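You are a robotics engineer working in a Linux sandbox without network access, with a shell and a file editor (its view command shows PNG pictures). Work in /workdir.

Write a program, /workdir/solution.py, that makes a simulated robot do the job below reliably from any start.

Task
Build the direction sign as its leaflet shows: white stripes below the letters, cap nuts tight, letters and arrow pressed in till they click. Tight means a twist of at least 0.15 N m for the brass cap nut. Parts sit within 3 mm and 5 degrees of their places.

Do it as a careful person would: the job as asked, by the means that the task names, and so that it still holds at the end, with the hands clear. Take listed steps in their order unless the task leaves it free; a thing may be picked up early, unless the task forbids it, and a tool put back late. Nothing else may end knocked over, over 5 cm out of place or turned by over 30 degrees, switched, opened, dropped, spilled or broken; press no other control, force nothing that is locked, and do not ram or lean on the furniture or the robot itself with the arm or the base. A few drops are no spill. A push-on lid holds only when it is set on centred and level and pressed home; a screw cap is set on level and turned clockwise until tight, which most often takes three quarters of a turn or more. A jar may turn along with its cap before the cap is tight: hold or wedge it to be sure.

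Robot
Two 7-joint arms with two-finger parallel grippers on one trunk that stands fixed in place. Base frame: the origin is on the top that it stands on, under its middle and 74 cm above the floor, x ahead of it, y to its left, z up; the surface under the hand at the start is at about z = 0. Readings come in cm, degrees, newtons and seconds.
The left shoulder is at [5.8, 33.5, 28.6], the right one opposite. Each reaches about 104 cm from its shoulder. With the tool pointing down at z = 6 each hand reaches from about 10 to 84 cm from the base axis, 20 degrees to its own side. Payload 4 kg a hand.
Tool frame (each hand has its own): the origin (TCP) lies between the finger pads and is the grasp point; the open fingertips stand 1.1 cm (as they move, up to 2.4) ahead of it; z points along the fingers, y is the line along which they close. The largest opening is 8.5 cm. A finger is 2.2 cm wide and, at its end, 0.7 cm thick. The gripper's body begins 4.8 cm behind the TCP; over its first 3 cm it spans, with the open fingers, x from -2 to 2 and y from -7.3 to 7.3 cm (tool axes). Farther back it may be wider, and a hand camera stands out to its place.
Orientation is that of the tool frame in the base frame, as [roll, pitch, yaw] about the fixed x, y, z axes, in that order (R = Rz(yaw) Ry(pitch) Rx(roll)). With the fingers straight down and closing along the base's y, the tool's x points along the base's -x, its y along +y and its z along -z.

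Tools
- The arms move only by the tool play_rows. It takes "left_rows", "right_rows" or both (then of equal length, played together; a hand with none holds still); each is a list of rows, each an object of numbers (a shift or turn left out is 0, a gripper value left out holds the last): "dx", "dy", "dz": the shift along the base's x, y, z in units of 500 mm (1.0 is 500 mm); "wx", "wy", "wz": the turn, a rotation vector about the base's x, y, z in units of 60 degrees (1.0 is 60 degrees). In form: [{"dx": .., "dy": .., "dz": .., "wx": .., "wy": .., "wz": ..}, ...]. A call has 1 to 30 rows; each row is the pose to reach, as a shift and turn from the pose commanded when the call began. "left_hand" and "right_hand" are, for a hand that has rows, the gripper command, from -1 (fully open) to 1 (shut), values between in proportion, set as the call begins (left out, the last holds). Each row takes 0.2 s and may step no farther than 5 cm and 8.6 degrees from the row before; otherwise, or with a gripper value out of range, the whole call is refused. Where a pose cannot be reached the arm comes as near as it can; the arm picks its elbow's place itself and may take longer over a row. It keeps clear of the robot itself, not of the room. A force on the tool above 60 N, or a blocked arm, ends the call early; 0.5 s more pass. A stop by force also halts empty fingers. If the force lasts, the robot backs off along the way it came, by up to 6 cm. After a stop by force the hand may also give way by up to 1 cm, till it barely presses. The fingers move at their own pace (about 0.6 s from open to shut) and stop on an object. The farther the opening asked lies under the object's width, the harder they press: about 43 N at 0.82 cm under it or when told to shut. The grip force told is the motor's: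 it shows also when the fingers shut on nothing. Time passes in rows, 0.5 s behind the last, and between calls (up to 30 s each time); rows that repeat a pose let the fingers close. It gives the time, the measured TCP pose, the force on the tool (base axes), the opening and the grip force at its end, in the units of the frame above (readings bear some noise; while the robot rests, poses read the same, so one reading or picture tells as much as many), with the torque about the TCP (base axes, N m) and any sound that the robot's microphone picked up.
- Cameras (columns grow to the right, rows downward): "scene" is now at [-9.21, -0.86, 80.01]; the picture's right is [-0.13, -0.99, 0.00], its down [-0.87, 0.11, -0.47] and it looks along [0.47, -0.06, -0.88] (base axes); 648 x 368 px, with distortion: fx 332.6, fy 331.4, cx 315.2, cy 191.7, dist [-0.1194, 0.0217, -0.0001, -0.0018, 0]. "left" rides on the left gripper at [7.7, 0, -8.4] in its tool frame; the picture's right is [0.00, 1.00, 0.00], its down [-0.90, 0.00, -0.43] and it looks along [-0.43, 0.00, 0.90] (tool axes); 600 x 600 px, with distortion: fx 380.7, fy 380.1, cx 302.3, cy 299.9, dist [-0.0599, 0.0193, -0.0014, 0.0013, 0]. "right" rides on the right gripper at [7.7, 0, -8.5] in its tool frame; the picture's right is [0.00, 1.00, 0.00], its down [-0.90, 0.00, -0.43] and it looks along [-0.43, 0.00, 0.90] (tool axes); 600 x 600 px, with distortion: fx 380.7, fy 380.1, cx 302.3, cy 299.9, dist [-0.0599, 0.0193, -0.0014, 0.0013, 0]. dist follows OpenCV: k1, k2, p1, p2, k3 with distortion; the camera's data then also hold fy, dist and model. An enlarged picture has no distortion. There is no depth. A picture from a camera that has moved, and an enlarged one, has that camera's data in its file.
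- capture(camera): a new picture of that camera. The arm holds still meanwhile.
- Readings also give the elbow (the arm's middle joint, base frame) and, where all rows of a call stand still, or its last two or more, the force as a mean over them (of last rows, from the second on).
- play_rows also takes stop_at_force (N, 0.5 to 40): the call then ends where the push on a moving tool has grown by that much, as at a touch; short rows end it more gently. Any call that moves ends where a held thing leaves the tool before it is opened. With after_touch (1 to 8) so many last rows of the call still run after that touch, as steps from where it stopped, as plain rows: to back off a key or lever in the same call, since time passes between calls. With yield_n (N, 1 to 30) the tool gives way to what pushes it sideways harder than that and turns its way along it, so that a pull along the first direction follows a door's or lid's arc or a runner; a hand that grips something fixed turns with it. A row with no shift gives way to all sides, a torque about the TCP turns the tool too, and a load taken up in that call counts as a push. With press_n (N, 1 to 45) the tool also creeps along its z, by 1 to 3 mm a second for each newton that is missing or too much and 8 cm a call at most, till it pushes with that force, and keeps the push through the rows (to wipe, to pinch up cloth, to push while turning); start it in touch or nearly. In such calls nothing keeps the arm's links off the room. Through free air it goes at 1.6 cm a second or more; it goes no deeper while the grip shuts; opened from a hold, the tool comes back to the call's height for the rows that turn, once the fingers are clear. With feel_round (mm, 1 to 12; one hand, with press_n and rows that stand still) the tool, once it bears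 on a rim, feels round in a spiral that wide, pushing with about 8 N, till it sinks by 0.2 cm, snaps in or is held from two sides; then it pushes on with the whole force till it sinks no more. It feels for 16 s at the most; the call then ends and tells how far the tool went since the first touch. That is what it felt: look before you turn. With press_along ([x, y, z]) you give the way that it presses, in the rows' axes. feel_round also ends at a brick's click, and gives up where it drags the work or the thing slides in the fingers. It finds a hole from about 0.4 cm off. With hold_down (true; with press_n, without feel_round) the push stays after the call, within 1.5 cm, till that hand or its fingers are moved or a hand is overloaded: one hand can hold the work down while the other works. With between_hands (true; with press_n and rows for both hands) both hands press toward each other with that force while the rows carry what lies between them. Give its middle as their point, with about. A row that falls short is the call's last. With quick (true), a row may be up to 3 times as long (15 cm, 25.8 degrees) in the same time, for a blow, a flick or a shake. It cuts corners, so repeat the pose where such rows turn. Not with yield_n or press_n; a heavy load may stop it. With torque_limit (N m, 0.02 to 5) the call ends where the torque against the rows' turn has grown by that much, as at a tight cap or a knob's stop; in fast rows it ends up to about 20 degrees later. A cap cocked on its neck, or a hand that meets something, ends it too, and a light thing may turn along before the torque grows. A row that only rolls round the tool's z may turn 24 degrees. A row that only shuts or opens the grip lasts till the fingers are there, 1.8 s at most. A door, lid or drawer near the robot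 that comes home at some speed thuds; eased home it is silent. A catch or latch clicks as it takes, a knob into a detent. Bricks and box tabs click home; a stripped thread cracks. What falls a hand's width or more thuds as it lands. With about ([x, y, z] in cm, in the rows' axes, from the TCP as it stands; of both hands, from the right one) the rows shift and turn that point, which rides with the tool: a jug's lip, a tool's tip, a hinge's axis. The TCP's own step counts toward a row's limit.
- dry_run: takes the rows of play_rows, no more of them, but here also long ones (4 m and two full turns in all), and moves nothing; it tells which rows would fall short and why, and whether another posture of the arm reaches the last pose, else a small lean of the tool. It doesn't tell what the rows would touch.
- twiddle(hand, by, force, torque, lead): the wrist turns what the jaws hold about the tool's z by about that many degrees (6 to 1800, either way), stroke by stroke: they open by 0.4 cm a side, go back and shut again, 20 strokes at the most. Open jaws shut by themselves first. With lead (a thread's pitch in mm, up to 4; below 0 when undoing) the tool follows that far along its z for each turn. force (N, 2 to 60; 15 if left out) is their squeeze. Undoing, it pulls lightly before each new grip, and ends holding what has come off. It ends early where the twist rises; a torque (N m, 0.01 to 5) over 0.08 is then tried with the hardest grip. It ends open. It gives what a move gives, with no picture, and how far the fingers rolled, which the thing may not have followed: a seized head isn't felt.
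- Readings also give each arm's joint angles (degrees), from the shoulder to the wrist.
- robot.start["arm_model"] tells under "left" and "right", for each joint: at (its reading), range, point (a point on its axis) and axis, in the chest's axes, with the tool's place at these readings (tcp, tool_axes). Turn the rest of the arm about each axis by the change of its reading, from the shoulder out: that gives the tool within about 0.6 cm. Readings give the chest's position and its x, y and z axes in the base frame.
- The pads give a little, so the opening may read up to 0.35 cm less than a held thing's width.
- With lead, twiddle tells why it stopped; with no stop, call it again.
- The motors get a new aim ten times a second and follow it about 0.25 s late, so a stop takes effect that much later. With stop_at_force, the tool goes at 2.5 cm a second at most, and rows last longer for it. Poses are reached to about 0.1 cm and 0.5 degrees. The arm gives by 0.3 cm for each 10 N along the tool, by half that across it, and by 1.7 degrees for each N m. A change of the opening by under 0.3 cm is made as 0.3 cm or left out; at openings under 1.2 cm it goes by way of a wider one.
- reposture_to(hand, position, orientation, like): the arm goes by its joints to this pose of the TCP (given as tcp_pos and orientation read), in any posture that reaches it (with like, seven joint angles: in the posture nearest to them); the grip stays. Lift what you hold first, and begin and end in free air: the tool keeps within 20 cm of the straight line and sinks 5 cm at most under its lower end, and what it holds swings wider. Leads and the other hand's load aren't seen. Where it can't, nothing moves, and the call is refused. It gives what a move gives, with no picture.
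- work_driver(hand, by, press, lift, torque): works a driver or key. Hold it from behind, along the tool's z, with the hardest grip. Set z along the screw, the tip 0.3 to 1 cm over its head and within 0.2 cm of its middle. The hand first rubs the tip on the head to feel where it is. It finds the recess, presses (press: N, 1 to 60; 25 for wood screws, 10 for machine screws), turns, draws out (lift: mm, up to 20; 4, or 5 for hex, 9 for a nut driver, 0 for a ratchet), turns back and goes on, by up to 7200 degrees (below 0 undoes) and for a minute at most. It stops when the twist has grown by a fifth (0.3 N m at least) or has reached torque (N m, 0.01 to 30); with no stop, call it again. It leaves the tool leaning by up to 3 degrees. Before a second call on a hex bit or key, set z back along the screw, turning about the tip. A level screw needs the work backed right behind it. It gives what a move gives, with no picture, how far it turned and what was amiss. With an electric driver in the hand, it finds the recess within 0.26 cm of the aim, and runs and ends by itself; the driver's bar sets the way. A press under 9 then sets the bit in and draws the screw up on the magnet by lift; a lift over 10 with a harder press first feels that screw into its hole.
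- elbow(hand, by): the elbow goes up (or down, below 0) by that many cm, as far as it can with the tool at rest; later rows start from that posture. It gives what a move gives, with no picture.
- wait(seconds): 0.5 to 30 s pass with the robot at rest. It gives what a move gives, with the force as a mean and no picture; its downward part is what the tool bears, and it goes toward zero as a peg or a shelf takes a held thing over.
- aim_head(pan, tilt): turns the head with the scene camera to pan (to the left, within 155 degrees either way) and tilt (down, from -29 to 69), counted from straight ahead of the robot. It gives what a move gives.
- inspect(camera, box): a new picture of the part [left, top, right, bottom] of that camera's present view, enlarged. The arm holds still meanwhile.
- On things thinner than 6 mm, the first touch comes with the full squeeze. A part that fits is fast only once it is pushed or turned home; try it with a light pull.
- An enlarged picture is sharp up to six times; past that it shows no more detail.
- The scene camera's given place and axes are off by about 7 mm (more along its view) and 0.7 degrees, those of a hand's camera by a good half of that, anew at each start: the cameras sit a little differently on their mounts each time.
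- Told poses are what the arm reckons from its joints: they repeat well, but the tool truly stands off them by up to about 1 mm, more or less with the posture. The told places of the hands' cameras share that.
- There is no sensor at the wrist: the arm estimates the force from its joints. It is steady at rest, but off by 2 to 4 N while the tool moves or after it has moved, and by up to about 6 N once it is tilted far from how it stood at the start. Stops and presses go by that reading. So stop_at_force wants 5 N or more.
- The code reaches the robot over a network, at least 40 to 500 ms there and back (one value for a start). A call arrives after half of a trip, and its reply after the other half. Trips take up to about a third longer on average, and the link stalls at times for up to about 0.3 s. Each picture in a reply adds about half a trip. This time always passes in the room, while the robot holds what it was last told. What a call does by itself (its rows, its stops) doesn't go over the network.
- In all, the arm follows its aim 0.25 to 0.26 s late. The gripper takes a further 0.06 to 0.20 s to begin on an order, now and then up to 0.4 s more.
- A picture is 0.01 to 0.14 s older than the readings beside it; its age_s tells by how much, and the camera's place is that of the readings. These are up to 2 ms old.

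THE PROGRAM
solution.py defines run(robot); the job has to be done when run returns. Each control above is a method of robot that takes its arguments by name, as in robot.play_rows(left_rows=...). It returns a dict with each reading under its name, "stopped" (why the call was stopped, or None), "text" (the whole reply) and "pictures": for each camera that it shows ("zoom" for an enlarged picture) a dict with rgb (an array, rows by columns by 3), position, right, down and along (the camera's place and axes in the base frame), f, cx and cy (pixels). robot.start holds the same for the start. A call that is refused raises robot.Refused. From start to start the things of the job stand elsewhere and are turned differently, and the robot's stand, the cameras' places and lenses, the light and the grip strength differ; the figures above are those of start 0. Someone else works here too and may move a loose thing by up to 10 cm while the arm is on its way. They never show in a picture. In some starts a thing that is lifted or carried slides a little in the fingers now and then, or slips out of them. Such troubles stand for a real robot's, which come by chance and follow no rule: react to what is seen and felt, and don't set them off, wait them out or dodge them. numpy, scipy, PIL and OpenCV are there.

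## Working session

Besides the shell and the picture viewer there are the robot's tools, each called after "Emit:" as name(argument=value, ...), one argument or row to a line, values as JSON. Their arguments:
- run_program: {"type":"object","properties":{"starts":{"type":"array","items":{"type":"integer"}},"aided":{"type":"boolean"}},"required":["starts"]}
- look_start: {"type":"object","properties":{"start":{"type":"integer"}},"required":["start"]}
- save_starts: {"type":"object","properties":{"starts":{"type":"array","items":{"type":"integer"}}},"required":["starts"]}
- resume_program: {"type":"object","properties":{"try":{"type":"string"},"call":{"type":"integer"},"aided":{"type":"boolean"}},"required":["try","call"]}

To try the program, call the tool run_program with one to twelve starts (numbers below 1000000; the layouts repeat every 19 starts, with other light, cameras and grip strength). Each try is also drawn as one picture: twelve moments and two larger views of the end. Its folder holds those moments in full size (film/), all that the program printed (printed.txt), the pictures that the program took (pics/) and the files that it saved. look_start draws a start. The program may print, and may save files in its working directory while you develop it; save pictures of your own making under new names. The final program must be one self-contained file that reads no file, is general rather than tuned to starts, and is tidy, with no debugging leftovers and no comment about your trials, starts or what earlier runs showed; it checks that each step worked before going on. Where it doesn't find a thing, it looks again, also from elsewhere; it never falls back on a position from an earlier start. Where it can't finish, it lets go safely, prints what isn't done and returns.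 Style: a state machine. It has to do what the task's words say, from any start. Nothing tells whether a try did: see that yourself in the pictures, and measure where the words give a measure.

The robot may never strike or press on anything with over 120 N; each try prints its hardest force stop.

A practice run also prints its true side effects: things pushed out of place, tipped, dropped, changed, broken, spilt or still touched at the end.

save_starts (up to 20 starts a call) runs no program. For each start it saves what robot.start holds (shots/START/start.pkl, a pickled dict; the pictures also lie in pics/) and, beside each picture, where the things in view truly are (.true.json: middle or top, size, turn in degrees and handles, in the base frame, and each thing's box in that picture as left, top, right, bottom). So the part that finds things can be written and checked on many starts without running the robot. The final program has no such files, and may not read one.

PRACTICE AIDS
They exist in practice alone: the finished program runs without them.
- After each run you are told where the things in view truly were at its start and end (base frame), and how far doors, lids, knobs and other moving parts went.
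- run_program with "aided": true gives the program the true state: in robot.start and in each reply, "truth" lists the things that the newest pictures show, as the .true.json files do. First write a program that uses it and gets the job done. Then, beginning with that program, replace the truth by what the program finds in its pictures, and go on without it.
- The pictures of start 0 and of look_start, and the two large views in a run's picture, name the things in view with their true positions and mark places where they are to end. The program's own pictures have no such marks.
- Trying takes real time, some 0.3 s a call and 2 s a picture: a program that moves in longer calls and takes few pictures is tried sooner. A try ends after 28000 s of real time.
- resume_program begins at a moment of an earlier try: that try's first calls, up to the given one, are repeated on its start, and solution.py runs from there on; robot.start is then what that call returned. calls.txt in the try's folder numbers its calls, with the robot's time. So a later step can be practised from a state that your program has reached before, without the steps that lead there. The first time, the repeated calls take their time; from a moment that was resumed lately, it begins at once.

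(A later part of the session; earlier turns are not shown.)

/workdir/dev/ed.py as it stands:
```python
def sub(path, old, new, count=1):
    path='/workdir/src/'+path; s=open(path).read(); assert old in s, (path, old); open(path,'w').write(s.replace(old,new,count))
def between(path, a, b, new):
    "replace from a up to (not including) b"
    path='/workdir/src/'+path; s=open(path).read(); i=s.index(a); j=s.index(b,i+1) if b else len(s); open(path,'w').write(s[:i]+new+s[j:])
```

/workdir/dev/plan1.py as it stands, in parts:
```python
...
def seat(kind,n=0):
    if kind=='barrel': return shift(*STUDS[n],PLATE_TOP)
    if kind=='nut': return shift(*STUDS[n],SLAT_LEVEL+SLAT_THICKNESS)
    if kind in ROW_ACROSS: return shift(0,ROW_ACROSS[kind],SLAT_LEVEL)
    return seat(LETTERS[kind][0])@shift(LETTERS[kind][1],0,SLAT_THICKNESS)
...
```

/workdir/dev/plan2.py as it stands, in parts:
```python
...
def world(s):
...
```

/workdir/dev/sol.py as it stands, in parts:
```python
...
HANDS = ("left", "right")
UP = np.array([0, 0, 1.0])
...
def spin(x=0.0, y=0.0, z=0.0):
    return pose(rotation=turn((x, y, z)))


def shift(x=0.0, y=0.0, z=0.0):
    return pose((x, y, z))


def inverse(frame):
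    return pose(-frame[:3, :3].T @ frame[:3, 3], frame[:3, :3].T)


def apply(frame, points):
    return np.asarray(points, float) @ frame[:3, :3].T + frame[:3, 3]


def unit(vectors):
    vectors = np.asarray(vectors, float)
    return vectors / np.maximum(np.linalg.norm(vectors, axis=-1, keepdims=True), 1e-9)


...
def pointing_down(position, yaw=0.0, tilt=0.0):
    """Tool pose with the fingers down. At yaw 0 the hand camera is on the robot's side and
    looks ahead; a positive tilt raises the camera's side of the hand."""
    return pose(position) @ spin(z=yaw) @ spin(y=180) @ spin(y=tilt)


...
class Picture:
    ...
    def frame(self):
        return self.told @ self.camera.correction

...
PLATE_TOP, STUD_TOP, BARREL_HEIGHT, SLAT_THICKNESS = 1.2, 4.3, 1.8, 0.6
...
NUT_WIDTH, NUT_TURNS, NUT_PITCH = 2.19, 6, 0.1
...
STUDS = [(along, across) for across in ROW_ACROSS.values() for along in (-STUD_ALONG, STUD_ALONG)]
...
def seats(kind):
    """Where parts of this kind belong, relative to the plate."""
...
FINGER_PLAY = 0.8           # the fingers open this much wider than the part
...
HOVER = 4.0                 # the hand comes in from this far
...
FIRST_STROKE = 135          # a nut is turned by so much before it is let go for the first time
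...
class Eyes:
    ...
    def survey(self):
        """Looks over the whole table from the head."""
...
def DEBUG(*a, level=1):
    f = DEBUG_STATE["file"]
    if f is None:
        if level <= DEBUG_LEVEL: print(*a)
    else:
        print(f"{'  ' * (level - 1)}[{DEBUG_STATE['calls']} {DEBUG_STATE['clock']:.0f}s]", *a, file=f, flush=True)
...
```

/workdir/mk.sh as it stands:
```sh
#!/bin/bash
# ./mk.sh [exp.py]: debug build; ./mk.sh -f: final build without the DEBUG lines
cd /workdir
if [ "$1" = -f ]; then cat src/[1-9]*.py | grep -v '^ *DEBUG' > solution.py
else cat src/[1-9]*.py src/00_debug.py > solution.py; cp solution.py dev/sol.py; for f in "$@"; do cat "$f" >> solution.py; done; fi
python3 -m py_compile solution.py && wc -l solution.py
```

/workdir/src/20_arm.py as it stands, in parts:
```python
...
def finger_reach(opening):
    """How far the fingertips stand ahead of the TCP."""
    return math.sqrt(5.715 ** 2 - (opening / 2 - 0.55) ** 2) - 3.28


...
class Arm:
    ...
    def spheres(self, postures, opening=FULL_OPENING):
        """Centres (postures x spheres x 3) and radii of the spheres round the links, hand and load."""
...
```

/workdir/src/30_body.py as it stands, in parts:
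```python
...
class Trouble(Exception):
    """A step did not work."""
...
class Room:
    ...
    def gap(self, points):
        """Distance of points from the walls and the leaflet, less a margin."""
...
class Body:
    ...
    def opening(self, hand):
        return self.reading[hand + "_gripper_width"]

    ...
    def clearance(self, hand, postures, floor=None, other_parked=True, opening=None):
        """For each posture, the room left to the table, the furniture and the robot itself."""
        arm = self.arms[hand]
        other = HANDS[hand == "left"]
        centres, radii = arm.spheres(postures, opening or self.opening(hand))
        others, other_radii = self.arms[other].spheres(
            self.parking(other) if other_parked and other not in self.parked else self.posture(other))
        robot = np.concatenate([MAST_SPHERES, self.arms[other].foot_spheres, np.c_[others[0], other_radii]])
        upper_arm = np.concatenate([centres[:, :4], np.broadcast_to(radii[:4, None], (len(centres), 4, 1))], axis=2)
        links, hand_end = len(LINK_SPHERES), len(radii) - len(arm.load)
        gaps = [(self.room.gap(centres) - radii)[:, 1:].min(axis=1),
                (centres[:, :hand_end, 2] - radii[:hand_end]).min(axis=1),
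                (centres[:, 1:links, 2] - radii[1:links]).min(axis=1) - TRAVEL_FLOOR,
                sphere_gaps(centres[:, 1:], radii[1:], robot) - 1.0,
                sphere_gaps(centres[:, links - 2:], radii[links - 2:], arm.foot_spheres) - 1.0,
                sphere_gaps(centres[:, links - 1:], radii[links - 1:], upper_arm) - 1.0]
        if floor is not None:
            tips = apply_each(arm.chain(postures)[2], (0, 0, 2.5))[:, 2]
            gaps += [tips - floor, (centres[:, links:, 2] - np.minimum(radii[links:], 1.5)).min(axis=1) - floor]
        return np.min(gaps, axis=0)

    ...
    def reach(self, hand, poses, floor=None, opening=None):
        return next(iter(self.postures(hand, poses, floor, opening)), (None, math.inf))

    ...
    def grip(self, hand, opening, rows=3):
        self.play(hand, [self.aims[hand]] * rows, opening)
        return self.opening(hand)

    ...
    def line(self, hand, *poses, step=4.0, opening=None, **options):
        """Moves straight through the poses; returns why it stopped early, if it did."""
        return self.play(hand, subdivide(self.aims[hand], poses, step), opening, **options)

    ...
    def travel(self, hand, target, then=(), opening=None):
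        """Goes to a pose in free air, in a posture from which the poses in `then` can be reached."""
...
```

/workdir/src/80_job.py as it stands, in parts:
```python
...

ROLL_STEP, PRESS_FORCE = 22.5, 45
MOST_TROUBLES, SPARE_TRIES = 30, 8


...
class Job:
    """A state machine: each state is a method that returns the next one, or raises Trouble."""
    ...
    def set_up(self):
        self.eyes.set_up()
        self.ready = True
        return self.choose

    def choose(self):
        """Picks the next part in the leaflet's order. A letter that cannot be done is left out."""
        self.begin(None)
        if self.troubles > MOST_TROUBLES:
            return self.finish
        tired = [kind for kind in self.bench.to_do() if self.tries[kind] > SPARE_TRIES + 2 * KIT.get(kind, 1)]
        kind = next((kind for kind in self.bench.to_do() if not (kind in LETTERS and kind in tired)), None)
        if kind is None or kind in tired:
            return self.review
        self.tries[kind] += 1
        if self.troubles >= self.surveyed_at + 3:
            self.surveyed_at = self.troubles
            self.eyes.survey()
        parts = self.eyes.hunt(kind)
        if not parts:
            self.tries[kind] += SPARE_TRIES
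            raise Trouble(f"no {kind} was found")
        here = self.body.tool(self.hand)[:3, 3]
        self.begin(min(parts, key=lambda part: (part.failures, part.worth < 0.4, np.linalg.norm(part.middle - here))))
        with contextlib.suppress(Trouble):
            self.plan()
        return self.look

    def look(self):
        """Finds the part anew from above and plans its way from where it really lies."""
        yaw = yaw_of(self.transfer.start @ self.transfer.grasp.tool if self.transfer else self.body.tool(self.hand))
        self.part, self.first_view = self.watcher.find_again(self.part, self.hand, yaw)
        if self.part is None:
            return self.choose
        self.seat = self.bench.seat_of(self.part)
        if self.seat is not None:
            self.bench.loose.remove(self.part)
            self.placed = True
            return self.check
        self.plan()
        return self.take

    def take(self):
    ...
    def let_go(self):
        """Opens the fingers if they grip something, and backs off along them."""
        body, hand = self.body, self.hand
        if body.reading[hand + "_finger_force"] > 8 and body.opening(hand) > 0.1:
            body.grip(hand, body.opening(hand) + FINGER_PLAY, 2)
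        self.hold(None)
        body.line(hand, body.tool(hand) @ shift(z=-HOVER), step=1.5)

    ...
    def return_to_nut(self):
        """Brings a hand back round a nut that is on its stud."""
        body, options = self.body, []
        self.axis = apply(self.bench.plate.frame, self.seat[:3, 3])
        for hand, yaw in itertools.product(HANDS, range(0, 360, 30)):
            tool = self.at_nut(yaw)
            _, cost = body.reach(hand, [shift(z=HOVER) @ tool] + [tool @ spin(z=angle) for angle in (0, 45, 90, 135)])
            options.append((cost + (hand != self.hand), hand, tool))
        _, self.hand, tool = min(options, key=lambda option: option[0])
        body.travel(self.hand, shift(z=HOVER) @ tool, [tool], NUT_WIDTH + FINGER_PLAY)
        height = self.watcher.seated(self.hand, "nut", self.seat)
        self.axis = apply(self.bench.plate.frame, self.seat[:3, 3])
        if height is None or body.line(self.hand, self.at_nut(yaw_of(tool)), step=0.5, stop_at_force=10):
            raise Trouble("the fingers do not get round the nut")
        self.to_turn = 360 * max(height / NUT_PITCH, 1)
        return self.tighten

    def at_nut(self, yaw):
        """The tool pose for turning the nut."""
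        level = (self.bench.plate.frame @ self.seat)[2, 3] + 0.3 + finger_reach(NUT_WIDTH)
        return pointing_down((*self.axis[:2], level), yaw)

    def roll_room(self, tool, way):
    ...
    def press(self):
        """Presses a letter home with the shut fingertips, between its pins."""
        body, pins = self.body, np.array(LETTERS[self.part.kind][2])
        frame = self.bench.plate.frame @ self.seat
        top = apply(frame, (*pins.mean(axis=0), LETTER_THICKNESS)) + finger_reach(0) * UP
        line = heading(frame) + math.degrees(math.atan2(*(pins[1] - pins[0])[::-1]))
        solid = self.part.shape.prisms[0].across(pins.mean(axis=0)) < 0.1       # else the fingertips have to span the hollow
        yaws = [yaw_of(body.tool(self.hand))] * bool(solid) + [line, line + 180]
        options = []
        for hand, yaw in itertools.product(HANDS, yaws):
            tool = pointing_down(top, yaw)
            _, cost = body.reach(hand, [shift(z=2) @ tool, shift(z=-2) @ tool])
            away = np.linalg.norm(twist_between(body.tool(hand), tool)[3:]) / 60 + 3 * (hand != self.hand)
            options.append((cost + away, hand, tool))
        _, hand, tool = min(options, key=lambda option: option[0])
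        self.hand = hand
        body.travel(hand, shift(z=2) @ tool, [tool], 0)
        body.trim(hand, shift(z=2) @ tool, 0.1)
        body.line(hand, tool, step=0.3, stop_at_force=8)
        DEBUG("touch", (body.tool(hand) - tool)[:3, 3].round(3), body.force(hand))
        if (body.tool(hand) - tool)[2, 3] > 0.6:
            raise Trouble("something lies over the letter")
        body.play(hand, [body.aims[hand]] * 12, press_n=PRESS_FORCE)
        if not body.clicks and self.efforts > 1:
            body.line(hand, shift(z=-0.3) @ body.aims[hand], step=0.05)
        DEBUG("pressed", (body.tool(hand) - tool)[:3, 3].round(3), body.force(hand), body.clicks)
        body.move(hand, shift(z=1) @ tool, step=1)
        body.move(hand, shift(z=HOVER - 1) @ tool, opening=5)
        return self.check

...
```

```bash
cd /workdir && cat > dev/e_room.py <<'EOF'
from ed import *
f='../src/80_job.py'
sub(f,'''ROLL_STEP, PRESS_FORCE = 22.5, 45
''','''ROLL_STEP, PRESS_FORCE, PLATE_PULL = 22.5, 45, 4.0
''')
sub(f,'''        self.ready = True
        return self.choose

''','''        self.ready = True
        return self.make_room

    def nut_postures(self, seat):
        """The ways in which a hand can stand round a nut in a seat and turn it, with their costs."""
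        ways = []
        for hand, yaw in itertools.product(HANDS, range(0, 360, 30)):
            tool = pointing_down(seat[:3, 3] + NUT_GRIP * UP, yaw)
            rolled = [tool @ spin(z=angle) for angle in range(0, FIRST_STROKE + 1, 27)]
            _, cost = self.body.reach(hand, [shift(z=HOVER) @ tool] + rolled, opening=NUT_WIDTH + FINGER_PLAY)
            ways += [(cost, hand, tool)] * math.isfinite(cost)
        return ways

    def make_room(self):
        """If the plate lies too close to the robot for all nuts to be turned, pulls it off a little by a stud."""
        body, plate = self.body, self.bench.plate

        def room(frame):
            return min(3, *(len(self.nut_postures(frame @ seat)) for seat in seats("nut")))

        before, options = room(plate.frame), []
        for stud in STUDS if before < 3 else ():
            moved = plate.frame @ shift(*PLATE_PULL * unit(stud))
            pushed = [part for part in self.bench.fixtures + self.bench.loose
                      if plate.shape.gap(apply(inverse(moved) @ part.frame, part.shape.edges[:, :3])).min() < 0.3]
            gain = room(moved) - before - sum(0.6 if part in self.bench.loose else 3 for part in pushed)
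            for hand, yaw in itertools.product(HANDS, range(0, 360, 45)) if gain > 0 else ():
                tool = pointing_down(apply(plate.frame, (*stud, STUD_TOP - 1.5 + finger_reach(0))), yaw)
                poses = [shift(z=HOVER) @ tool, tool, moved @ inverse(plate.frame) @ tool]
                options.append((body.reach(hand, poses, opening=3)[1] - 5 * gain, hand, poses))
        cost, hand, poses = min(options, key=lambda option: option[0], default=(math.inf, None, None))
        DEBUG("room", before, cost, hand, poses and (poses[2] - poses[1])[:3, 3])
        if math.isfinite(cost):
            self.hand = hand
            body.travel(hand, poses[0], poses[1:], 3)
            if body.line(hand, poses[1], step=0.5, stop_at_force=10) or abs(body.grip(hand, 0, 1) - 0.5) > 0.3:
                raise Trouble("the fingers missed the plate's stud")
            body.line(hand, poses[2], step=0.4, stop_at_force=15)
            self.let_go()
            self.eyes.survey()
        return self.choose

''')
sub(f,'''        body, options = self.body, []
        self.axis = apply(self.bench.plate.frame, self.seat[:3, 3])
        for hand, yaw in itertools.product(HANDS, range(0, 360, 30)):
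            tool = self.at_nut(yaw)
            _, cost = body.reach(hand, [shift(z=HOVER) @ tool] + [tool @ spin(z=angle) for angle in (0, 45, 90, 135)])
            options.append((cost + (hand != self.hand), hand, tool))
        _, self.hand, tool = min(options, key=lambda option: option[0])
''','''        body, ways = self.body, self.nut_postures(self.bench.plate.frame @ self.seat)
        if not ways:
            raise Trouble("no hand gets round the nut")
        _, self.hand, tool = min(ways, key=lambda way: way[0] + (way[1] != self.hand))
''')
sub(f,'''        level = (self.bench.plate.frame @ self.seat)[2, 3] + 0.3 + finger_reach(NUT_WIDTH)
        return pointing_down((*self.axis[:2], level), yaw)
''','''        return pointing_down((*self.axis[:2], (self.bench.plate.frame @ self.seat)[2, 3] + NUT_GRIP), yaw)
''')
sub(f,'''MOST_TROUBLES, SPARE_TRIES = 30, 8
''','''NUT_GRIP = 0.3 + finger_reach(NUT_WIDTH)       # the TCP's height over a nut's seat while it is turned
MOST_TROUBLES, SPARE_TRIES = 30, 8
''')
sub(f,'''            _, cost = body.reach(hand, [shift(z=2) @ tool, shift(z=-2) @ tool])
''','''            _, cost = body.reach(hand, [shift(z=2) @ tool, shift(z=-2) @ tool], opening=0)
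''')
f='../src/30_body.py'
sub(f,'''        centres, radii = arm.spheres(postures, opening or self.opening(hand))
''','''        centres, radii = arm.spheres(postures, self.opening(hand) if opening is None else opening)
''')
EOF
cd dev && python3 e_room.py && cd .. && ./mk.sh && cd dev && cat > q20.py <<'EOF'
from plan2 import *
class Stop(Exception): pass
for s in map(int,sys.argv[1:]):
    b,be,e=world(s); j=Job.__new__(Job); j.body,j.bench,j.eyes=b,be,e
    def tr(hand,p,then,op): print('   go',hand,p[:3,3].round(1),(then[1]-then[0])[:3,3].round(1)); raise Stop
    b.travel=tr; t0=time.time()
    print(s,[len(j.nut_postures(be.plate.frame@x)) for x in seats('nut')])
    try: j.make_room()
    except Stop: pass
    print('   t',round(time.time()-t0,1))
EOF
python3 q20.py $(seq 0 18)
```

```text
2646 solution.py
0 [22, 21, 22, 21]
   t 2.4
1 [10, 20, 0, 12]
   go left [ 42.8 -27.1   9.2] [4.  0.2 0. ]
   t 3.5
2 [22, 21, 22, 22]
   t 2.3
3 [22, 21, 22, 23]
   t 2.3
4 [22, 21, 23, 22]
   t 2.2
5 [22, 19, 23, 21]
   t 2.0
6 [22, 9, 22, 3]
   t 1.7
7 [22, 21, 22, 21]
   t 2.2
8 [22, 21, 22, 21]
   t 2.1
9 [22, 21, 22, 21]
   t 2.2
10 [22, 19, 23, 9]
   t 1.8
11 [22, 22, 18, 23]
   t 2.0
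12 [0, 23, 0, 23]
   go left [34.8  3.6  9.2] [3.8 1.2 0. ]
   t 5.2
13 [23, 22, 22, 22]
   t 2.1
14 [22, 21, 23, 23]
   t 1.9
15 [21, 12, 22, 12]
   t 1.6
16 [22, 21, 23, 21]
   t 2.1
17 [22, 21, 22, 23]
   t 2.1
18 [23, 21, 21, 10]
   t 1.7
```

```bash
cd /workdir && cd dev && timeout 560 python3 plan2.py $(seq 0 9) > /tmp/p_a.txt 2>&1 &
cd /workdir/dev && timeout 560 python3 plan2.py $(seq 10 18) > /tmp/p_b.txt 2>&1; sleep 20; cat /tmp/p_a.txt /tmp/p_b.txt
```

```text
0 (-91, -91.0) True I[49 37]c6.6w4.2a-50q0.44 16
1 (-17, -17.0) True nut>[ 38 -69]c0.7w2.19a0q0.83 I>[16  2]c5.9w1.2a0q0.83 I[36 -4]c4.6w4.2a40q0.56 10
2 (-89, -89.0) True I[49 40]c5.5w4.2a-45q0.54 12
3 (-90, -90.0) True I>[47  8]c6.0w1.2a0q0.83 I[48  0]c4.7w4.2a40q0.56 15
4 (-91, -91.0) True barrel[14 34]c5.0w1.88a-45q0.53 nut>[ 15 -27]c1.7w2.19a15q0.76 I[46 28]c5.0w4.2a40q0.56 17
5 (-87, 93.0) True I>[8 9]c5.9w1.2a0q0.83 I[32  2]c4.5w4.2a40q0.56 11
6 (-84, 96.0) True nut>[  5 -22]c1.7w2.19a15q0.76 I[44 31]c4.8w4.2a40q0.56 13
7 (-90, -90.0) True I>[49  7]c6.2w1.2a0q0.83 I[46  6]c4.5w4.2a40q0.56 12
8 (-92, -92.0) True I[42  7]c4.9w4.2a-45q0.54 !!W[40. 29.] 17
9 (-92, -92.0) True I[56 30]c4.6w4.2a40q0.56 10
10 (-93, -93.0) True I>[49  1]c5.9w1.2a0q0.83 I[44  0]c4.5w4.2a40q0.56 T[23  5]c3.5w4.2a-24q0.45 15
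11 (-63, -63.0) True nut[ 12 -22]c4.2w2.19a0q0.83 I[33 56]c4.5w4.2a-45q0.54 9
12 (-3, -3.0) True !!nut[ 37. -15.] !!nut[ 23. -20.] I[51 30]c4.7w4.2a40q0.56 !!T[17. 36.] W[45 40]c4.0w4.2a-24q0.50 32
13 (-84, -84.0) True nut>[ 10 -22]c1.7w2.19a15q0.76 I[40 44]c6.3w4.2a-45q0.54 22
14 (-93, -93.0) True I[63 34]c4.6w4.2a-40q0.56 X>[51 34]c5.6w4.2a-24q0.20 13
15 (-98, -98.0) True I>[20  9]c5.8w1.2a0q0.83 I[36 -4]c4.5w4.2a40q0.56 W[11 -2]c6.3w5.2a-24q0.53 14
16 (-92, -92.0) True nut>[  8 -25]c3.2w2.19a-30q0.69 I>[62 16]c6.4w1.2a0q0.83 I[20  2]c4.8w4.2a-45q0.54 W[47 30]c6.5w5.2a-12q0.39 24
17 (-90, -90.0) True nut>[ 17 -29]c1.7w2.19a15q0.76 I>[48 41]c6.0w1.2a0q0.83 I[48 -6]c4.6w4.2a-40q0.56 18
18 (-89, -89.0) True I[50 29]c4.8w4.2a40q0.56 8
```

Emit:
run_program(
  starts=[1,10,11,12,13,14,15,16,17,18],
  aided=true,
)

```text
start 1: the program ran to its end; ended at 1858 s after 1110 calls; force stops 0; side effects: none; picture: runs/021_start1/film.png
truly, at the start (base frame, cm): dark sign backplate middle [29.8, -27.8, 2.2], turned -17.0 degrees; green sign slat middle [37.2, -53.0, 1.9], turned 0.0 degrees; blue sign slat middle [37.2, -62.0, 1.9], turned 0.0 degrees; standoff barrel middle [38.3, -8.3, 0.9], turned 6.0 degrees; standoff barrel middle [44.2, -7.9, 0.9], turned 16.0 degrees; standoff barrel middle [50.5, 20.6, 0.9], turned 153.0 degrees; standoff barrel middle [40.3, -12.2, 0.9], turned -9.0 degrees; brass cap nut middle [36.7, -45.6, 0.7], turned -33.0 degrees; brass cap nut middle [26.9, -74.3, 0.7], turned 83.0 degrees; brass cap nut middle [38.2, -69.2, 0.7], turned -158.0 degrees; white letter e middle [9.6, -7.3, 1.0], turned 0.0 degrees; white letter x middle [12.0, 17.7, 1.0], turned -84.0 degrees; white letter i middle [15.8, 1.6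, 0.6], turned 35.0 degrees; white letter t middle [27.5, 20.8, 0.8], turned 39.0 degrees; white letter w middle [38.5, 24.7, 0.9], turned 91.0 degrees; white letter c middle [26.5, -6.9, 0.9], turned -132.0 degrees
truly, at the end (base frame, cm): dark sign backplate middle [32.5, -27.6, 2.2], turned -17.0 degrees; green sign slat middle [33.8, -23.2, 3.3], turned -18.0 degrees; blue sign slat middle [31.1, -31.8, 3.3], turned -17.0 degrees; brass cap nut middle [42.8, -35.5, 4.3], turned -49.0 degrees; brass cap nut middle [19.5, -28.2, 4.3], turned 54.0 degrees; brass cap nut middle [22.2, -19.6, 4.3], turned 98.0 degrees; brass cap nut middle [45.4, -26.9, 4.3], turned 138.0 degrees; white letter e middle [28.4, -21.5, 3.8], turned -18.0 degrees; white letter x middle [32.5, -22.8, 3.8], turned 162.0 degrees; white letter i middle [36.3, -4.0, 0.6], turned -31.0 degrees; white letter t middle [38.9, -24.9, 3.8], turned -18.0 degrees; white letter w middle [26.1, -30.3, 3.8], turned -17.0 degrees; white letter c middle [31.2, -31.9, 3.8], turned -17.0 degrees; white pinned arrow middle [36.6, -33.5, 3.8], turned -17.0 degrees
Not done: 1 I not built in. The last trouble: the I is not in the fingers as it should be.
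troubles 10
end at call 1110 clock 1857.7 cpu 181

start 10: the program ran to its end; ended at 2202 s after 973 calls; force stops 0; side effects: none; picture: runs/021_start10/film.png
truly, at the start (base frame, cm): dark sign backplate middle [32.8, -19.4, 2.2], turned -93.0 degrees; green sign slat middle [37.2, -48.0, 1.9], turned 0.0 degrees; blue sign slat middle [37.2, -57.0, 1.9], turned 0.0 degrees; standoff barrel middle [56.9, 5.8, 0.9], turned 177.0 degrees; standoff barrel middle [39.9, 2.6, 0.9], turned 121.0 degrees; standoff barrel middle [17.6, 17.3, 0.9], turned 1.0 degrees; standoff barrel middle [11.8, 3.8, 0.9], turned -136.0 degrees; brass cap nut middle [19.1, -21.9, 0.7], turned -166.0 degrees; brass cap nut middle [14.7, -17.0, 0.7], turned 155.0 degrees; brass cap nut middle [50.0, -12.6, 0.7], turned 40.0 degrees; brass cap nut middle [47.0, -21.9, 0.7], turned -75.0 degrees; white letter e middle [50.7, 9.1, 1.4], turned 146.0 degrees; white letter x middle [14.4, 27.3, 1.0], turned 79.0 degrees; white letter i middle [49.0, 1.2, 0.6], turned -109.0 degrees; white letter t middle [22.7, 5.1, 0.8], turned 96.0 degrees; white letter w middle [35.5, 28.5, 0.9], turned 35.0 degrees
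truly, at the end (base frame, cm): dark sign backplate middle [32.8, -19.3, 2.2], turned -93.0 degrees; green sign slat middle [37.3, -19.5, 3.3], turned -93.0 degrees; blue sign slat middle [28.4, -19.0, 3.3], turned -93.0 degrees; brass cap nut middle [29.0, -6.9, 4.3], turned -179.0 degrees; brass cap nut middle [37.9, -7.3, 4.3], turned 168.0 degrees; brass cap nut middle [36.6, -31.7, 4.3], turned 25.0 degrees; brass cap nut middle [27.6, -31.2, 4.3], turned -91.0 degrees; white letter e middle [37.6, -13.9, 3.8], turned -93.0 degrees; white letter x middle [37.3, -18.2, 3.8], turned -93.0 degrees; white letter i middle [37.2, -21.6, 3.8], turned -93.0 degrees; white letter t middle [37.0, -24.9, 3.8], turned -93.0 degrees; white letter w middle [28.6, -13.8, 3.8], turned -93.0 degrees; white letter c middle [28.4, -19.1, 3.8], turned -93.0 degrees; white pinned arrow middle [28.0, -24.8, 3.8], turned -93.0 degrees
The sign is built.
troubles 0
end at call 973 clock 2201.6 cpu 150

start 11: the program ran to its end; ended at 1474 s after 805 calls; force stops 0; side effects: none; picture: runs/021_start11/film.png
truly, at the start (base frame, cm): dark sign backplate middle [27.3, 4.1, 2.2], turned -63.0 degrees; green sign slat middle [37.2, -23.0, 1.9], turned 0.0 degrees; blue sign slat middle [37.2, -32.0, 1.9], turned 0.0 degrees; standoff barrel middle [14.5, 27.4, 0.9], turned 47.0 degrees; standoff barrel middle [14.5, 31.3, 0.9], turned -174.0 degrees; standoff barrel middle [57.5, 31.7, 0.9], turned -109.0 degrees; brass cap nut middle [20.7, -20.1, 0.7], turned 109.0 degrees; brass cap nut middle [20.0, -30.5, 0.7], turned 119.0 degrees; brass cap nut middle [33.2, -42.3, 0.7], turned -54.0 degrees; brass cap nut middle [12.5, -21.6, 0.7], turned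 13.0 degrees; white letter e middle [38.5, 29.0, 1.3], turned -56.0 degrees; white letter x middle [54.3, 40.3, 1.0], turned -17.0 degrees; white letter i middle [33.4, 55.9, 0.6], turned 84.0 degrees; white letter t middle [16.4, 35.7, 0.8], turned -72.0 degrees; white letter w middle [34.4, 50.4, 0.9], turned 19.0 degrees; white letter c middle [27.0, 35.0, 1.6], turned -90.0 degrees
truly, at the end (base frame, cm): dark sign backplate middle [27.2, 4.2, 2.2], turned -63.0 degrees; green sign slat middle [31.2, 6.2, 3.3], turned -63.0 degrees; blue sign slat middle [23.1, 2.1, 3.3], turned -63.0 degrees; brass cap nut middle [28.7, -8.7, 4.3], turned 96.0 degrees; brass cap nut middle [25.6, 17.1, 4.3], turned -140.0 degrees; brass cap nut middle [17.6, 13.0, 4.3], turned -149.0 degrees; brass cap nut middle [36.8, -4.6, 4.3], turned 0.0 degrees; white letter e middle [28.6, 11.2, 3.8], turned -63.0 degrees; white letter x middle [30.6, 7.4, 3.8], turned -63.0 degrees; white letter i middle [32.1, 4.3, 3.8], turned -62.0 degrees; white letter t middle [33.6, 1.4, 3.8], turned -63.0 degrees; white letter w middle [20.8, 6.8, 3.8], turned -63.0 degrees; white letter c middle [23.2, 2.0, 3.8], turned -63.0 degrees; white pinned arrow middle [25.8, -3.0, 3.8], turned -64.0 degrees
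The sign is built.
troubles 0
end at call 805 clock 1474.1 cpu 119

start 12: the program ran to its end; ended at 1305 s after 612 calls; force stops 0; side effects: none; picture: runs/021_start12/film.png
truly, at the start (base frame, cm): dark sign backplate middle [22.4, -0.3, 2.2], turned -3.0 degrees; green sign slat middle [32.2, -33.0, 1.9], turned 0.0 degrees; blue sign slat middle [32.2, -42.0, 1.9], turned 0.0 degrees; standoff barrel middle [56.7, 20.9, 0.9], turned 137.0 degrees; standoff barrel middle [21.1, 42.7, 0.9], turned -38.0 degrees; standoff barrel middle [32.6, -15.4, 0.9], turned 81.0 degrees; standoff barrel middle [49.0, 23.4, 0.9], turned 63.0 degrees; brass cap nut middle [27.5, -25.5, 0.7], turned 28.0 degrees; brass cap nut middle [36.5, -26.3, 0.7], turned -102.0 degrees; brass cap nut middle [37.2, -15.3, 0.7], turned 153.0 degrees; brass cap nut middle [22.9, -19.8, 0.7], turned 164.0 degrees; white letter e middle [34.1, 46.1, 1.0], turned 16.0 degrees; white letter x middle [35.8, 38.8, 1.0], turned 96.0 degrees; white letter i middle [50.8, 29.7, 0.6], turned 38.0 degrees; white letter t middle [17.1, 35.8, 0.8], turned 12.0 degrees; white letter w middle [45.3, 40.0, 0.9], turned -159.0 degrees
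truly, at the end (base frame, cm): dark sign backplate middle [25.4, 0.8, 2.2], turned -3.0 degrees; green sign slat middle [25.7, 5.4, 3.3], turned -4.0 degrees; blue sign slat middle [25.2, -3.7, 3.3], turned -3.0 degrees; brass cap nut middle [27.5, -25.5, 0.7], turned 28.0 degrees; brass cap nut middle [13.5, 6.0, 4.3], turned -115.0 degrees; brass cap nut middle [37.3, -4.4, 4.3], turned 138.0 degrees; brass cap nut middle [37.9, 4.6, 4.3], turned -148.0 degrees; white letter e middle [34.1, 46.1, 1.0], turned 16.0 degrees; white letter x middle [35.8, 38.8, 1.0], turned 96.0 degrees; white letter i middle [50.8, 29.7, 0.6], turned 38.0 degrees; white letter t middle [17.1, 35.8, 0.8], turned 12.0 degrees; white letter w middle [45.3, 40.0, 0.9], turned -159.0 degrees; white letter c middle [28.3, 16.0, 0.9], turned -69.0 degrees; white pinned arrow middle [12.5, 17.7, 1.0], turned -67.0 degrees
Not done: 1 nut not built in; 1 I not built in; 1 E not built in; 1 X not built in; 1 T not built in; 1 W not built in; 1 C not built in; 1 arrow not built in. The last trouble: there is no way to take the nut to its place.
troubles 14
end at call 612 clock 1304.4 cpu 304

start 13: the program ran to its end; ended at 1914 s after 885 calls; force stops 0; side effects: none; picture: runs/021_start13/film.png
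truly, at the start (base frame, cm): dark sign backplate middle [31.2, -2.2, 2.2], turned -84.0 degrees; green sign slat middle [37.2, -33.0, 1.9], turned 0.0 degrees; blue sign slat middle [37.2, -42.0, 1.9], turned 0.0 degrees; standoff barrel middle [44.6, 14.6, 0.9], turned 1.0 degrees; standoff barrel middle [46.8, 10.5, 0.9], turned -135.0 degrees; standoff barrel middle [53.3, 42.0, 0.9], turned 150.0 degrees; standoff barrel middle [5.9, 20.5, 0.9], turned 11.0 degrees; brass cap nut middle [9.6, -22.5, 0.7], turned 140.0 degrees; brass cap nut middle [46.3, -4.5, 0.7], turned 42.0 degrees; brass cap nut middle [11.7, -13.4, 0.7], turned 25.0 degrees; brass cap nut middle [38.0, -24.2, 0.7], turned -98.0 degrees; white letter e middle [41.7, 19.1, 1.0], turned 98.0 degrees; white letter x middle [21.1, 37.2, 1.0], turned 130.0 degrees; white letter i middle [40.1, 43.6, 0.6], turned -170.0 degrees; white letter t middle [16.7, 23.4, 0.8], turned 84.0 degrees; white letter w middle [24.1, 45.0, 0.9], turned 133.0 degrees
truly, at the end (base frame, cm): dark sign backplate middle [31.0, -2.4, 2.2], turned -83.0 degrees; green sign slat middle [35.4, -1.9, 3.3], turned -83.0 degrees; blue sign slat middle [26.5, -2.9, 3.3], turned -83.0 degrees; brass cap nut middle [25.1, 9.3, 4.3], turned -153.0 degrees; brass cap nut middle [34.1, 10.3, 4.3], turned 26.0 degrees; brass cap nut middle [27.9, -15.0, 4.3], turned 42.0 degrees; brass cap nut middle [36.9, -14.0, 4.3], turned -110.0 degrees; white letter e middle [34.8, 3.7, 3.8], turned -83.0 degrees; white letter x middle [35.3, -0.6, 3.8], turned -83.0 degrees; white letter i middle [35.7, -4.0, 3.8], turned 97.0 degrees; white letter t middle [36.1, -7.2, 3.8], turned -83.0 degrees; white letter w middle [25.9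, 2.2, 3.8], turned -83.0 degrees; white letter c middle [65.2, 25.0, 0.9], turned 14.0 degrees; white pinned arrow middle [27.2, -8.7, 3.8], turned -83.0 degrees
Not done: 1 C not built in. The last trouble: there is no way to take the C to its place.
troubles 11
end at call 885 clock 1914.0 cpu 388

start 14: the program ran to its end; ended at 1540 s after 846 calls; force stops 0; side effects: none; picture: runs/021_start14/film.png
truly, at the start (base frame, cm): dark sign backplate middle [34.3, -2.9, 2.2], turned -93.0 degrees; green sign slat middle [37.2, -33.0, 1.9], turned 0.0 degrees; blue sign slat middle [37.2, -42.0, 1.9], turned 0.0 degrees; standoff barrel middle [10.3, -1.1, 0.9], turned 4.0 degrees; standoff barrel middle [16.7, 1.3, 0.9], turned 112.0 degrees; standoff barrel middle [8.3, 19.3, 0.9], turned 70.0 degrees; standoff barrel middle [14.9, 19.3, 0.9], turned -28.0 degrees; brass cap nut middle [46.9, -23.9, 0.7], turned 124.0 degrees; brass cap nut middle [56.1, -33.7, 0.7], turned -86.0 degrees; brass cap nut middle [16.0, -26.8, 0.7], turned -102.0 degrees; brass cap nut middle [30.1, -52.6, 0.7], turned -105.0 degrees; white letter e middle [46.9, 39.9, 1.0], turned 136.0 degrees; white letter x middle [51.3, 33.7, 1.1], turned 16.0 degrees; white letter i middle [62.6, 34.3, 0.6], turned 22.0 degrees; white letter t middle [32.1, 41.1, 0.8], turned -46.0 degrees; white letter w middle [47.6, 18.1, 0.9], turned 119.0 degrees
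truly, at the end (base frame, cm): dark sign backplate middle [34.2, -3.0, 2.2], turned -93.0 degrees; green sign slat middle [38.7, -3.2, 3.3], turned -93.0 degrees; blue sign slat middle [29.7, -2.9, 3.3], turned -92.0 degrees; brass cap nut middle [38.1, -15.4, 4.3], turned 138.0 degrees; brass cap nut middle [39.2, 8.9, 4.3], turned -7.0 degrees; brass cap nut middle [29.1, -15.0, 4.3], turned -86.0 degrees; brass cap nut middle [30.2, 9.3, 4.3], turned 53.0 degrees; white letter e middle [39.0, 2.4, 3.8], turned -93.0 degrees; white letter x middle [38.8, -1.9, 3.8], turned -93.0 degrees; white letter i middle [38.6, -5.3, 3.8], turned 88.0 degrees; white letter t middle [38.5, -8.6, 3.8], turned -93.0 degrees; white letter w middle [29.9, 2.3, 3.8], turned -92.0 degrees; white letter c middle [29.7, -3.0, 3.8], turned -92.0 degrees; white pinned arrow middle [29.4, -8.7, 3.8], turned -92.0 degrees
The sign is built.
troubles 3
end at call 846 clock 1540.1 cpu 126

start 15: the program ran to its end; ended at 1491 s after 838 calls; force stops 0; side effects: none; picture: runs/021_start15/film.png
truly, at the start (base frame, cm): dark sign backplate middle [34.9, -26.5, 2.2], turned -98.0 degrees; green sign slat middle [37.2, -53.0, 1.9], turned 0.0 degrees; blue sign slat middle [37.2, -62.0, 1.9], turned 0.0 degrees; standoff barrel middle [20.5, -32.4, 0.9], turned -112.0 degrees; standoff barrel middle [16.0, -29.9, 0.9], turned 59.0 degrees; standoff barrel middle [33.1, 22.0, 0.9], turned 15.0 degrees; standoff barrel middle [15.1, -24.7, 0.9], turned 89.0 degrees; brass cap nut middle [45.9, -71.2, 0.7], turned -121.0 degrees; brass cap nut middle [19.7, -15.6, 0.7], turned -154.0 degrees; white letter e middle [26.3, 25.3, 1.0], turned -83.0 degrees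; white letter x middle [52.0, 16.5, 1.1], turned 173.0 degrees; white letter i middle [20.2, 9.4, 0.6], turned -47.0 degrees; white letter t middle [50.4, 4.0, 1.6], turned 151.0 degrees; white letter w middle [10.9, -2.5, 0.9], turned 67.0 degrees; white letter c middle [46.2, 23.7, 0.9], turned 118.0 degrees; white pinned arrow middle [19.2, -8.9, 1.0], turned 67.0 degrees
truly, at the end (base frame, cm): dark sign backplate middle [34.7, -26.3, 2.2], turned -97.0 degrees; green sign slat middle [39.1, -26.9, 3.3], turned -97.0 degrees; blue sign slat middle [30.3, -25.8, 3.3], turned -97.0 degrees; brass cap nut middle [37.5, -39.0, 4.3], turned -136.0 degrees; brass cap nut middle [28.6, -37.8, 4.8], turned -178.0 degrees; brass cap nut middle [31.8, -13.6, 4.3], turned -167.0 degrees; brass cap nut middle [40.7, -14.8, 4.3], turned -46.0 degrees; white letter e middle [39.9, -21.4, 3.8], turned -97.0 degrees; white letter x middle [39.3, -25.6, 3.8], turned 83.0 degrees; white letter i middle [38.9, -29.0, 3.8], turned -97.0 degrees; white letter t middle [38.4, -32.3, 3.8], turned -98.0 degrees; white letter w middle [30.9, -20.6, 3.8], turned -97.0 degrees; white letter c middle [30.3, -25.9, 3.8], turned -97.0 degrees; white pinned arrow middle [29.5, -31.5, 3.8], turned -97.0 degrees
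Not done: the nut is in place but not fast. The last trouble: there is no room to turn the nut.
troubles 6
end at call 838 clock 1490.5 cpu 161

start 16: the program ran to its end; ended at 1856 s after 1321 calls; force stops 0; side effects: none; picture: runs/021_start16/film.png
truly, at the start (base frame, cm): dark sign backplate middle [34.0, -10.3, 2.2], turned -92.0 degrees; green sign slat middle [37.2, -43.0, 1.9], turned 0.0 degrees; blue sign slat middle [37.2, -52.0, 1.9], turned 0.0 degrees; standoff barrel middle [21.2, -17.6, 0.9], turned 38.0 degrees; standoff barrel middle [17.5, 3.5, 0.9], turned -119.0 degrees; standoff barrel middle [49.9, 1.5, 0.9], turned -149.0 degrees; standoff barrel middle [17.9, -11.3, 0.9], turned 72.0 degrees; brass cap nut middle [38.9, -31.5, 0.7], turned -16.0 degrees; brass cap nut middle [43.0, -38.2, 0.7], turned -22.0 degrees; brass cap nut middle [8.0, -25.4, 0.7], turned -52.0 degrees; brass cap nut middle [48.2, -22.2, 0.7], turned -119.0 degrees; white letter e middle [18.0, 10.5, 1.0], turned -108.0 degrees; white letter x middle [35.8, 29.1, 1.1], turned -108.0 degrees; white letter i middle [62.2, 16.0, 0.6], turned -173.0 degrees; white letter t middle [18.1, -5.5, 0.8], turned -161.0 degrees; white letter w middle [46.9, 30.2, 0.9], turned 146.0 degrees
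truly, at the end (base frame, cm): dark sign backplate middle [33.8, -10.3, 2.2], turned -92.0 degrees; green sign slat middle [38.3, -10.4, 3.3], turned -92.0 degrees; blue sign slat middle [29.3, -10.1, 3.3], turned -92.0 degrees; brass cap nut middle [38.7, 1.7, 4.3], turned 1.0 degrees; brass cap nut middle [29.7, 2.1, 4.3], turned -55.0 degrees; brass cap nut middle [47.3, -7.5, 0.7], turned -164.0 degrees; brass cap nut middle [37.9, -22.6, 4.3], turned -136.0 degrees; white letter e middle [18.0, 10.5, 1.0], turned -108.0 degrees; white letter x middle [35.8, 29.1, 1.1], turned -108.0 degrees; white letter i middle [62.2, 16.0, 0.6], turned -173.0 degrees; white letter t middle [18.1, -5.5, 0.8], turned -161.0 degrees; white letter w middle [46.9, 30.2, 0.9], turned 146.0 degrees; white letter c middle [17.8, 26.9, 0.9], turned -56.0 degrees; white pinned arrow middle [33.5, 15.0, 1.6], turned -90.0 degrees
Not done: 1 nut not built in; 1 I not built in; 1 E not built in; 1 X not built in; 1 T not built in; 1 W not built in; 1 C not built in; 1 arrow not built in. The last trouble: the nut does not go in.
troubles 13
end at call 1321 clock 1856.4 cpu 215

start 17: the program ran to its end; ended at 1398 s after 811 calls; force stops 0; side effects: none; picture: runs/021_start17/film.png
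truly, at the start (base frame, cm): dark sign backplate middle [33.2, -2.5, 2.2], turned -90.0 degrees; green sign slat middle [37.2, -33.0, 1.9], turned 0.0 degrees; blue sign slat middle [37.2, -42.0, 1.9], turned 0.0 degrees; standoff barrel middle [47.6, 17.8, 0.9], turned 11.0 degrees; standoff barrel middle [47.6, -6.4, 0.9], turned 51.0 degrees; standoff barrel middle [19.4, 14.8, 0.9], turned -42.0 degrees; standoff barrel middle [18.6, 20.1, 0.9], turned -126.0 degrees; brass cap nut middle [20.6, -1.6, 0.7], turned -93.0 degrees; brass cap nut middle [16.6, -29.1, 0.7], turned 69.0 degrees; brass cap nut middle [22.1, -27.8, 0.7], turned -99.0 degrees; brass cap nut middle [46.3, -17.3, 0.7], turned -108.0 degrees; white letter e middle [39.6, 18.3, 1.0], turned 179.0 degrees; white letter x middle [12.4, 3.3, 1.0], turned -140.0 degrees; white letter i middle [47.9, 40.8, 0.6], turned -6.0 degrees; white letter t middle [33.7, 43.9, 0.8], turned 97.0 degrees; white letter w middle [48.6, 2.5, 0.9], turned 83.0 degrees
truly, at the end (base frame, cm): dark sign backplate middle [33.2, -2.5, 2.2], turned -90.0 degrees; green sign slat middle [37.7, -2.5, 3.3], turned -90.0 degrees; blue sign slat middle [28.6, -2.5, 3.3], turned -90.0 degrees; brass cap nut middle [28.6, 9.7, 4.3], turned -79.0 degrees; brass cap nut middle [37.6, 9.8, 4.3], turned 140.0 degrees; brass cap nut middle [28.8, -14.7, 4.3], turned -87.0 degrees; brass cap nut middle [37.8, -14.6, 4.3], turned -141.0 degrees; white letter e middle [37.7, 3.1, 3.8], turned -89.0 degrees; white letter x middle [37.7, -1.2, 3.8], turned -90.0 degrees; white letter i middle [37.7, -4.6, 3.8], turned -90.0 degrees; white letter t middle [37.7, -7.9, 3.8], turned -90.0 degrees; white letter w middle [28.6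, 2.7, 3.8], turned -89.0 degrees; white letter c middle [28.6, -2.6, 3.8], turned -90.0 degrees; white pinned arrow middle [28.6, -8.3, 3.8], turned -89.0 degrees
The sign is built.
troubles 0
end at call 811 clock 1398.0 cpu 127

start 18: the program ran to its end; ended at 1586 s after 784 calls; force stops 0; side effects: none; picture: runs/021_start18/film.png
truly, at the start (base frame, cm): dark sign backplate middle [28.2, -8.0, 2.2], turned -89.0 degrees; green sign slat middle [32.2, -38.0, 1.9], turned 0.0 degrees; blue sign slat middle [32.2, -47.0, 1.9], turned 0.0 degrees; standoff barrel middle [12.9, 17.2, 0.9], turned 107.0 degrees; standoff barrel middle [20.4, 33.2, 0.9], turned 175.0 degrees; standoff barrel middle [35.3, 12.0, 0.9], turned 40.0 degrees; standoff barrel middle [6.1, 9.9, 0.9], turned -136.0 degrees; brass cap nut middle [7.8, -14.1, 0.7], turned 83.0 degrees; brass cap nut middle [45.5, -52.7, 0.7], turned -13.0 degrees; brass cap nut middle [11.3, -8.4, 0.7], turned 12.0 degrees; brass cap nut middle [14.3, -16.9, 0.7], turned 41.0 degrees; white letter e middle [41.0, -10.2, 1.0], turned -1.0 degrees; white letter x middle [16.8, 24.3, 1.0], turned 15.0 degrees; white letter i middle [50.0, 29.0, 0.6], turned -73.0 degrees; white letter t middle [47.5, 21.0, 1.1], turned 138.0 degrees; white letter w middle [37.9, 41.1, 0.9], turned 4.0 degrees
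truly, at the end (base frame, cm): dark sign backplate middle [28.2, -8.0, 2.2], turned -89.0 degrees; green sign slat middle [32.7, -8.0, 3.3], turned -89.0 degrees; blue sign slat middle [23.8, -8.1, 3.3], turned -89.0 degrees; brass cap nut middle [32.9, -20.1, 4.3], turned -74.0 degrees; brass cap nut middle [32.6, 4.3, 4.3], turned 124.0 degrees; brass cap nut middle [23.6, 4.1, 4.3], turned 28.0 degrees; brass cap nut middle [23.9, -20.3, 4.3], turned 13.0 degrees; white letter e middle [32.7, -2.4, 3.8], turned -89.0 degrees; white letter x middle [32.7, -6.7, 3.8], turned 90.0 degrees; white letter i middle [32.8, -10.1, 3.8], turned 91.0 degrees; white letter t middle [32.8, -13.4, 3.8], turned -89.0 degrees; white letter w middle [23.7, -2.9, 3.8], turned -89.0 degrees; white letter c middle [23.8, -8.2, 3.8], turned -89.0 degrees; white pinned arrow middle [23.8, -13.9, 3.8], turned -90.0 degrees
The sign is built.
troubles 0
end at call 784 clock 1585.7 cpu 119
```

```bash
cd /workdir && for s in 1 12 13 14 15 16; do echo "== $s"; grep -h "TROUBLE\|CRASH\|room " runs/021_start$s/log.txt | cut -c1-150 | awk '{k=$0; sub(/^\[[^]]*\]/,"",k); if(k!=p) print; p=k}' | head -16; done; cat dev/L dev/V
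```

```text
== 1
[94 178s] == make_room  left cpu 15
[94 178s] room 0 -15.0 left [3.991 0.263 0.   ]
[652 1154s] TROUBLE the I is not in the fingers as it should be [ 37.4 -24.2  14.2] 4.21
[671 1185s] TROUBLE the I is not in the fingers as it should be [ 37.4 -24.1  14.3] 4.21
[693 1219s] TROUBLE the I is not in the fingers as it should be [ 37.5 -24.2  14.3] 4.21
[728 1271s] TROUBLE the I is not in the fingers as it should be [ 37.6 -24.3  14.5] 4.21
[749 1310s] TROUBLE the I is not in the fingers as it should be [ 37.8 -24.3  14.4] 4.21
[771 1344s] TROUBLE the I is not in the fingers as it should be [ 37.7 -24.3  14.4] 4.21
[810 1398s] TROUBLE the I is not in the fingers as it should be [ 37.8 -24.4  14.5] 4.21
[850 1470s] TROUBLE the I is not in the fingers as it should be [ 37.7 -24.3  14.5] 4.21
[886 1520s] TROUBLE the I is not in the fingers as it should be [ 37.6 -24.3  14.5] 4.21
== 12
[91 185s] == make_room  left cpu 16
[91 185s] room 0 -15.0 left [3.82  1.185 0.   ]
[512 995s] TROUBLE there is no way to take the nut to its place [ 32.1 -21.1  13.8] 3.0
[514 1012s] TROUBLE there is no way to take the nut to its place [ 32.  -21.2  13.8] 3.0
[532 1059s] TROUBLE there is no way to take the nut to its place [ 31.9 -20.9  13.8] 3.0
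[534 1075s] TROUBLE there is no way to take the nut to its place [ 31.9 -21.   13.8] 3.0
[552 1122s] TROUBLE there is no way to take the nut to its place [ 31.8 -21.   13.8] 3.0
[572 1184s] TROUBLE there is no way to take the nut to its place [ 31.9 -21.   13.7] 3.0
[574 1198s] TROUBLE there is no way to take the nut to its place [ 31.8 -21.   13.8] 3.0
[592 1244s] TROUBLE there is no way to take the nut to its place [ 31.9 -20.9  13.8] 3.0
[594 1259s] TROUBLE there is no way to take the nut to its place [ 31.8 -20.9  13.8] 3.0
== 13
[127 246s] == make_room  left cpu 18
[127 246s] room 3 inf None None
[783 1560s] TROUBLE there is no way to take the C to its place [57.6 18.8 13.1] 5.04
[785 1587s] TROUBLE there is no way to take the C to its place [57.6 18.6 13.1] 5.04
[803 1658s] TROUBLE there is no way to take the C to its place [58.9 24.5 15.3] 5.04
[805 1678s] TROUBLE there is no way to take the C to its place [58.8 24.2 15.4] 5.04
[823 1737s] TROUBLE there is no way to take the C to its place [58.9 23.8 15.4] 5.04
[825 1759s] TROUBLE there is no way to take the C to its place [59.  23.6 15.4] 5.04
[843 1821s] TROUBLE there is no way to take the C to its place [59.1 23.3 15.4] 5.04
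[845 1843s] TROUBLE there is no way to take the C to its place [59.1 23.1 15.4] 5.04
== 14
[89 175s] == make_room  left cpu 11
[89 175s] room 3 inf None None
[199 355s] TROUBLE the right hand fell short of its pose: stopped in row 3 (right hand): the held thing left the tool; the commanded pose is now the m
[213 372s] TROUBLE the right arm was stopped: stopped in row 1 (right hand): the held thing left the tool; the commanded pose is now the measured one 
[252 421s] TROUBLE the green is not in its seat [38.8 -2.9 35.4] 6.6
== 15
[95 178s] == make_room  left cpu 18
[95 178s] room 3 inf None None
[160 298s] TROUBLE the left arm was stopped: stopped in row 5 (left hand): the held thing left the tool; the commanded pose is now the measured one [ 
[169 306s] TROUBLE the barrel is not in its seat [ 28.8 -35.7  17.1] 0.0
[532 1011s] TROUBLE there is no room to turn the nut [ 28.6 -37.8   6.3] 2.16
== 16
[90 162s] == make_room  left cpu 13
[90 162s] room 3 inf None None
[497 943s] TROUBLE the left arm was stopped: stopped in row 4 (left hand): the held thing left the tool; the commanded pose is now the measured one [ 
[562 1016s] TROUBLE the nut does not go in [ 28.8 -22.5   7.2] 2.12
[624 1083s] TROUBLE the nut does not go in [ 28.6 -22.3   7. ] 2.16
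[702 1165s] TROUBLE the nut does not go in [ 28.6 -22.3   7.1] 2.16
[760 1228s] TROUBLE the nut does not go in [ 28.7 -22.5   7.1] 2.12
[821 1296s] TROUBLE the nut does not go in [ 28.7 -22.4   7. ] 2.08
[897 1376s] TROUBLE the nut does not go in [ 28.6 -22.4   7. ] 2.21
[965 1484s] TROUBLE the nut does not go in [ 28.7 -22.5   7.1] 2.08
[1025 1546s] TROUBLE the nut does not go in [ 28.7 -22.3   7. ] 2.16
[1105 1626s] TROUBLE the nut does not go in [ 28.6 -22.3   7. ] 2.16
[1166 1690s] TROUBLE the nut does not go in [ 28.8 -22.5   7.1] 2.08
[1226 1752s] TROUBLE the nut does not go in [ 28.6 -22.4   7. ] 2.16
[1301 1828s] TROUBLE the nut does not go in [ 28.6 -22.3   7.1] 2.16
#!/bin/bash
# L run from to [pattern]
awk -v a=$2 -v b=$3 '{ if (match($0,/^\[[0-9]+/)) c=substr($0,2,RLENGTH-1)+0; else if ($0 ~ /^  +\[/) next; if (c>=a && c<=b) print }' /workdir/runs/$1/log.txt | grep -E "${4:-.}" | sed 's/  */ /g' | cut -c1-${W:-170}
#!/usr/bin/env python3
# V run name... : montage of debug pictures
import sys,cv2,numpy as np,glob,os
sys.path.insert(0,'/workdir/dev'); from mont import mont
ims,ls=[],[]; run=None
for a in sys.argv[1:]:
    if 'start' in a: run=a; continue
    for f in sorted(glob.glob(f'/workdir/runs/{run}/d{a.zfill(4) if a.isdigit() else a}*.jpg')): ims.append(cv2.imread(f)[:,:,::-1]); ls.append(run[4:]+' '+os.path.basename(f)[1:-4])
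mont(ims,'/workdir/view/a.png',cols=int(os.environ.get('C',min(3,len(ims)))),size=int(os.environ.get('S',500)),labels=ls)
```

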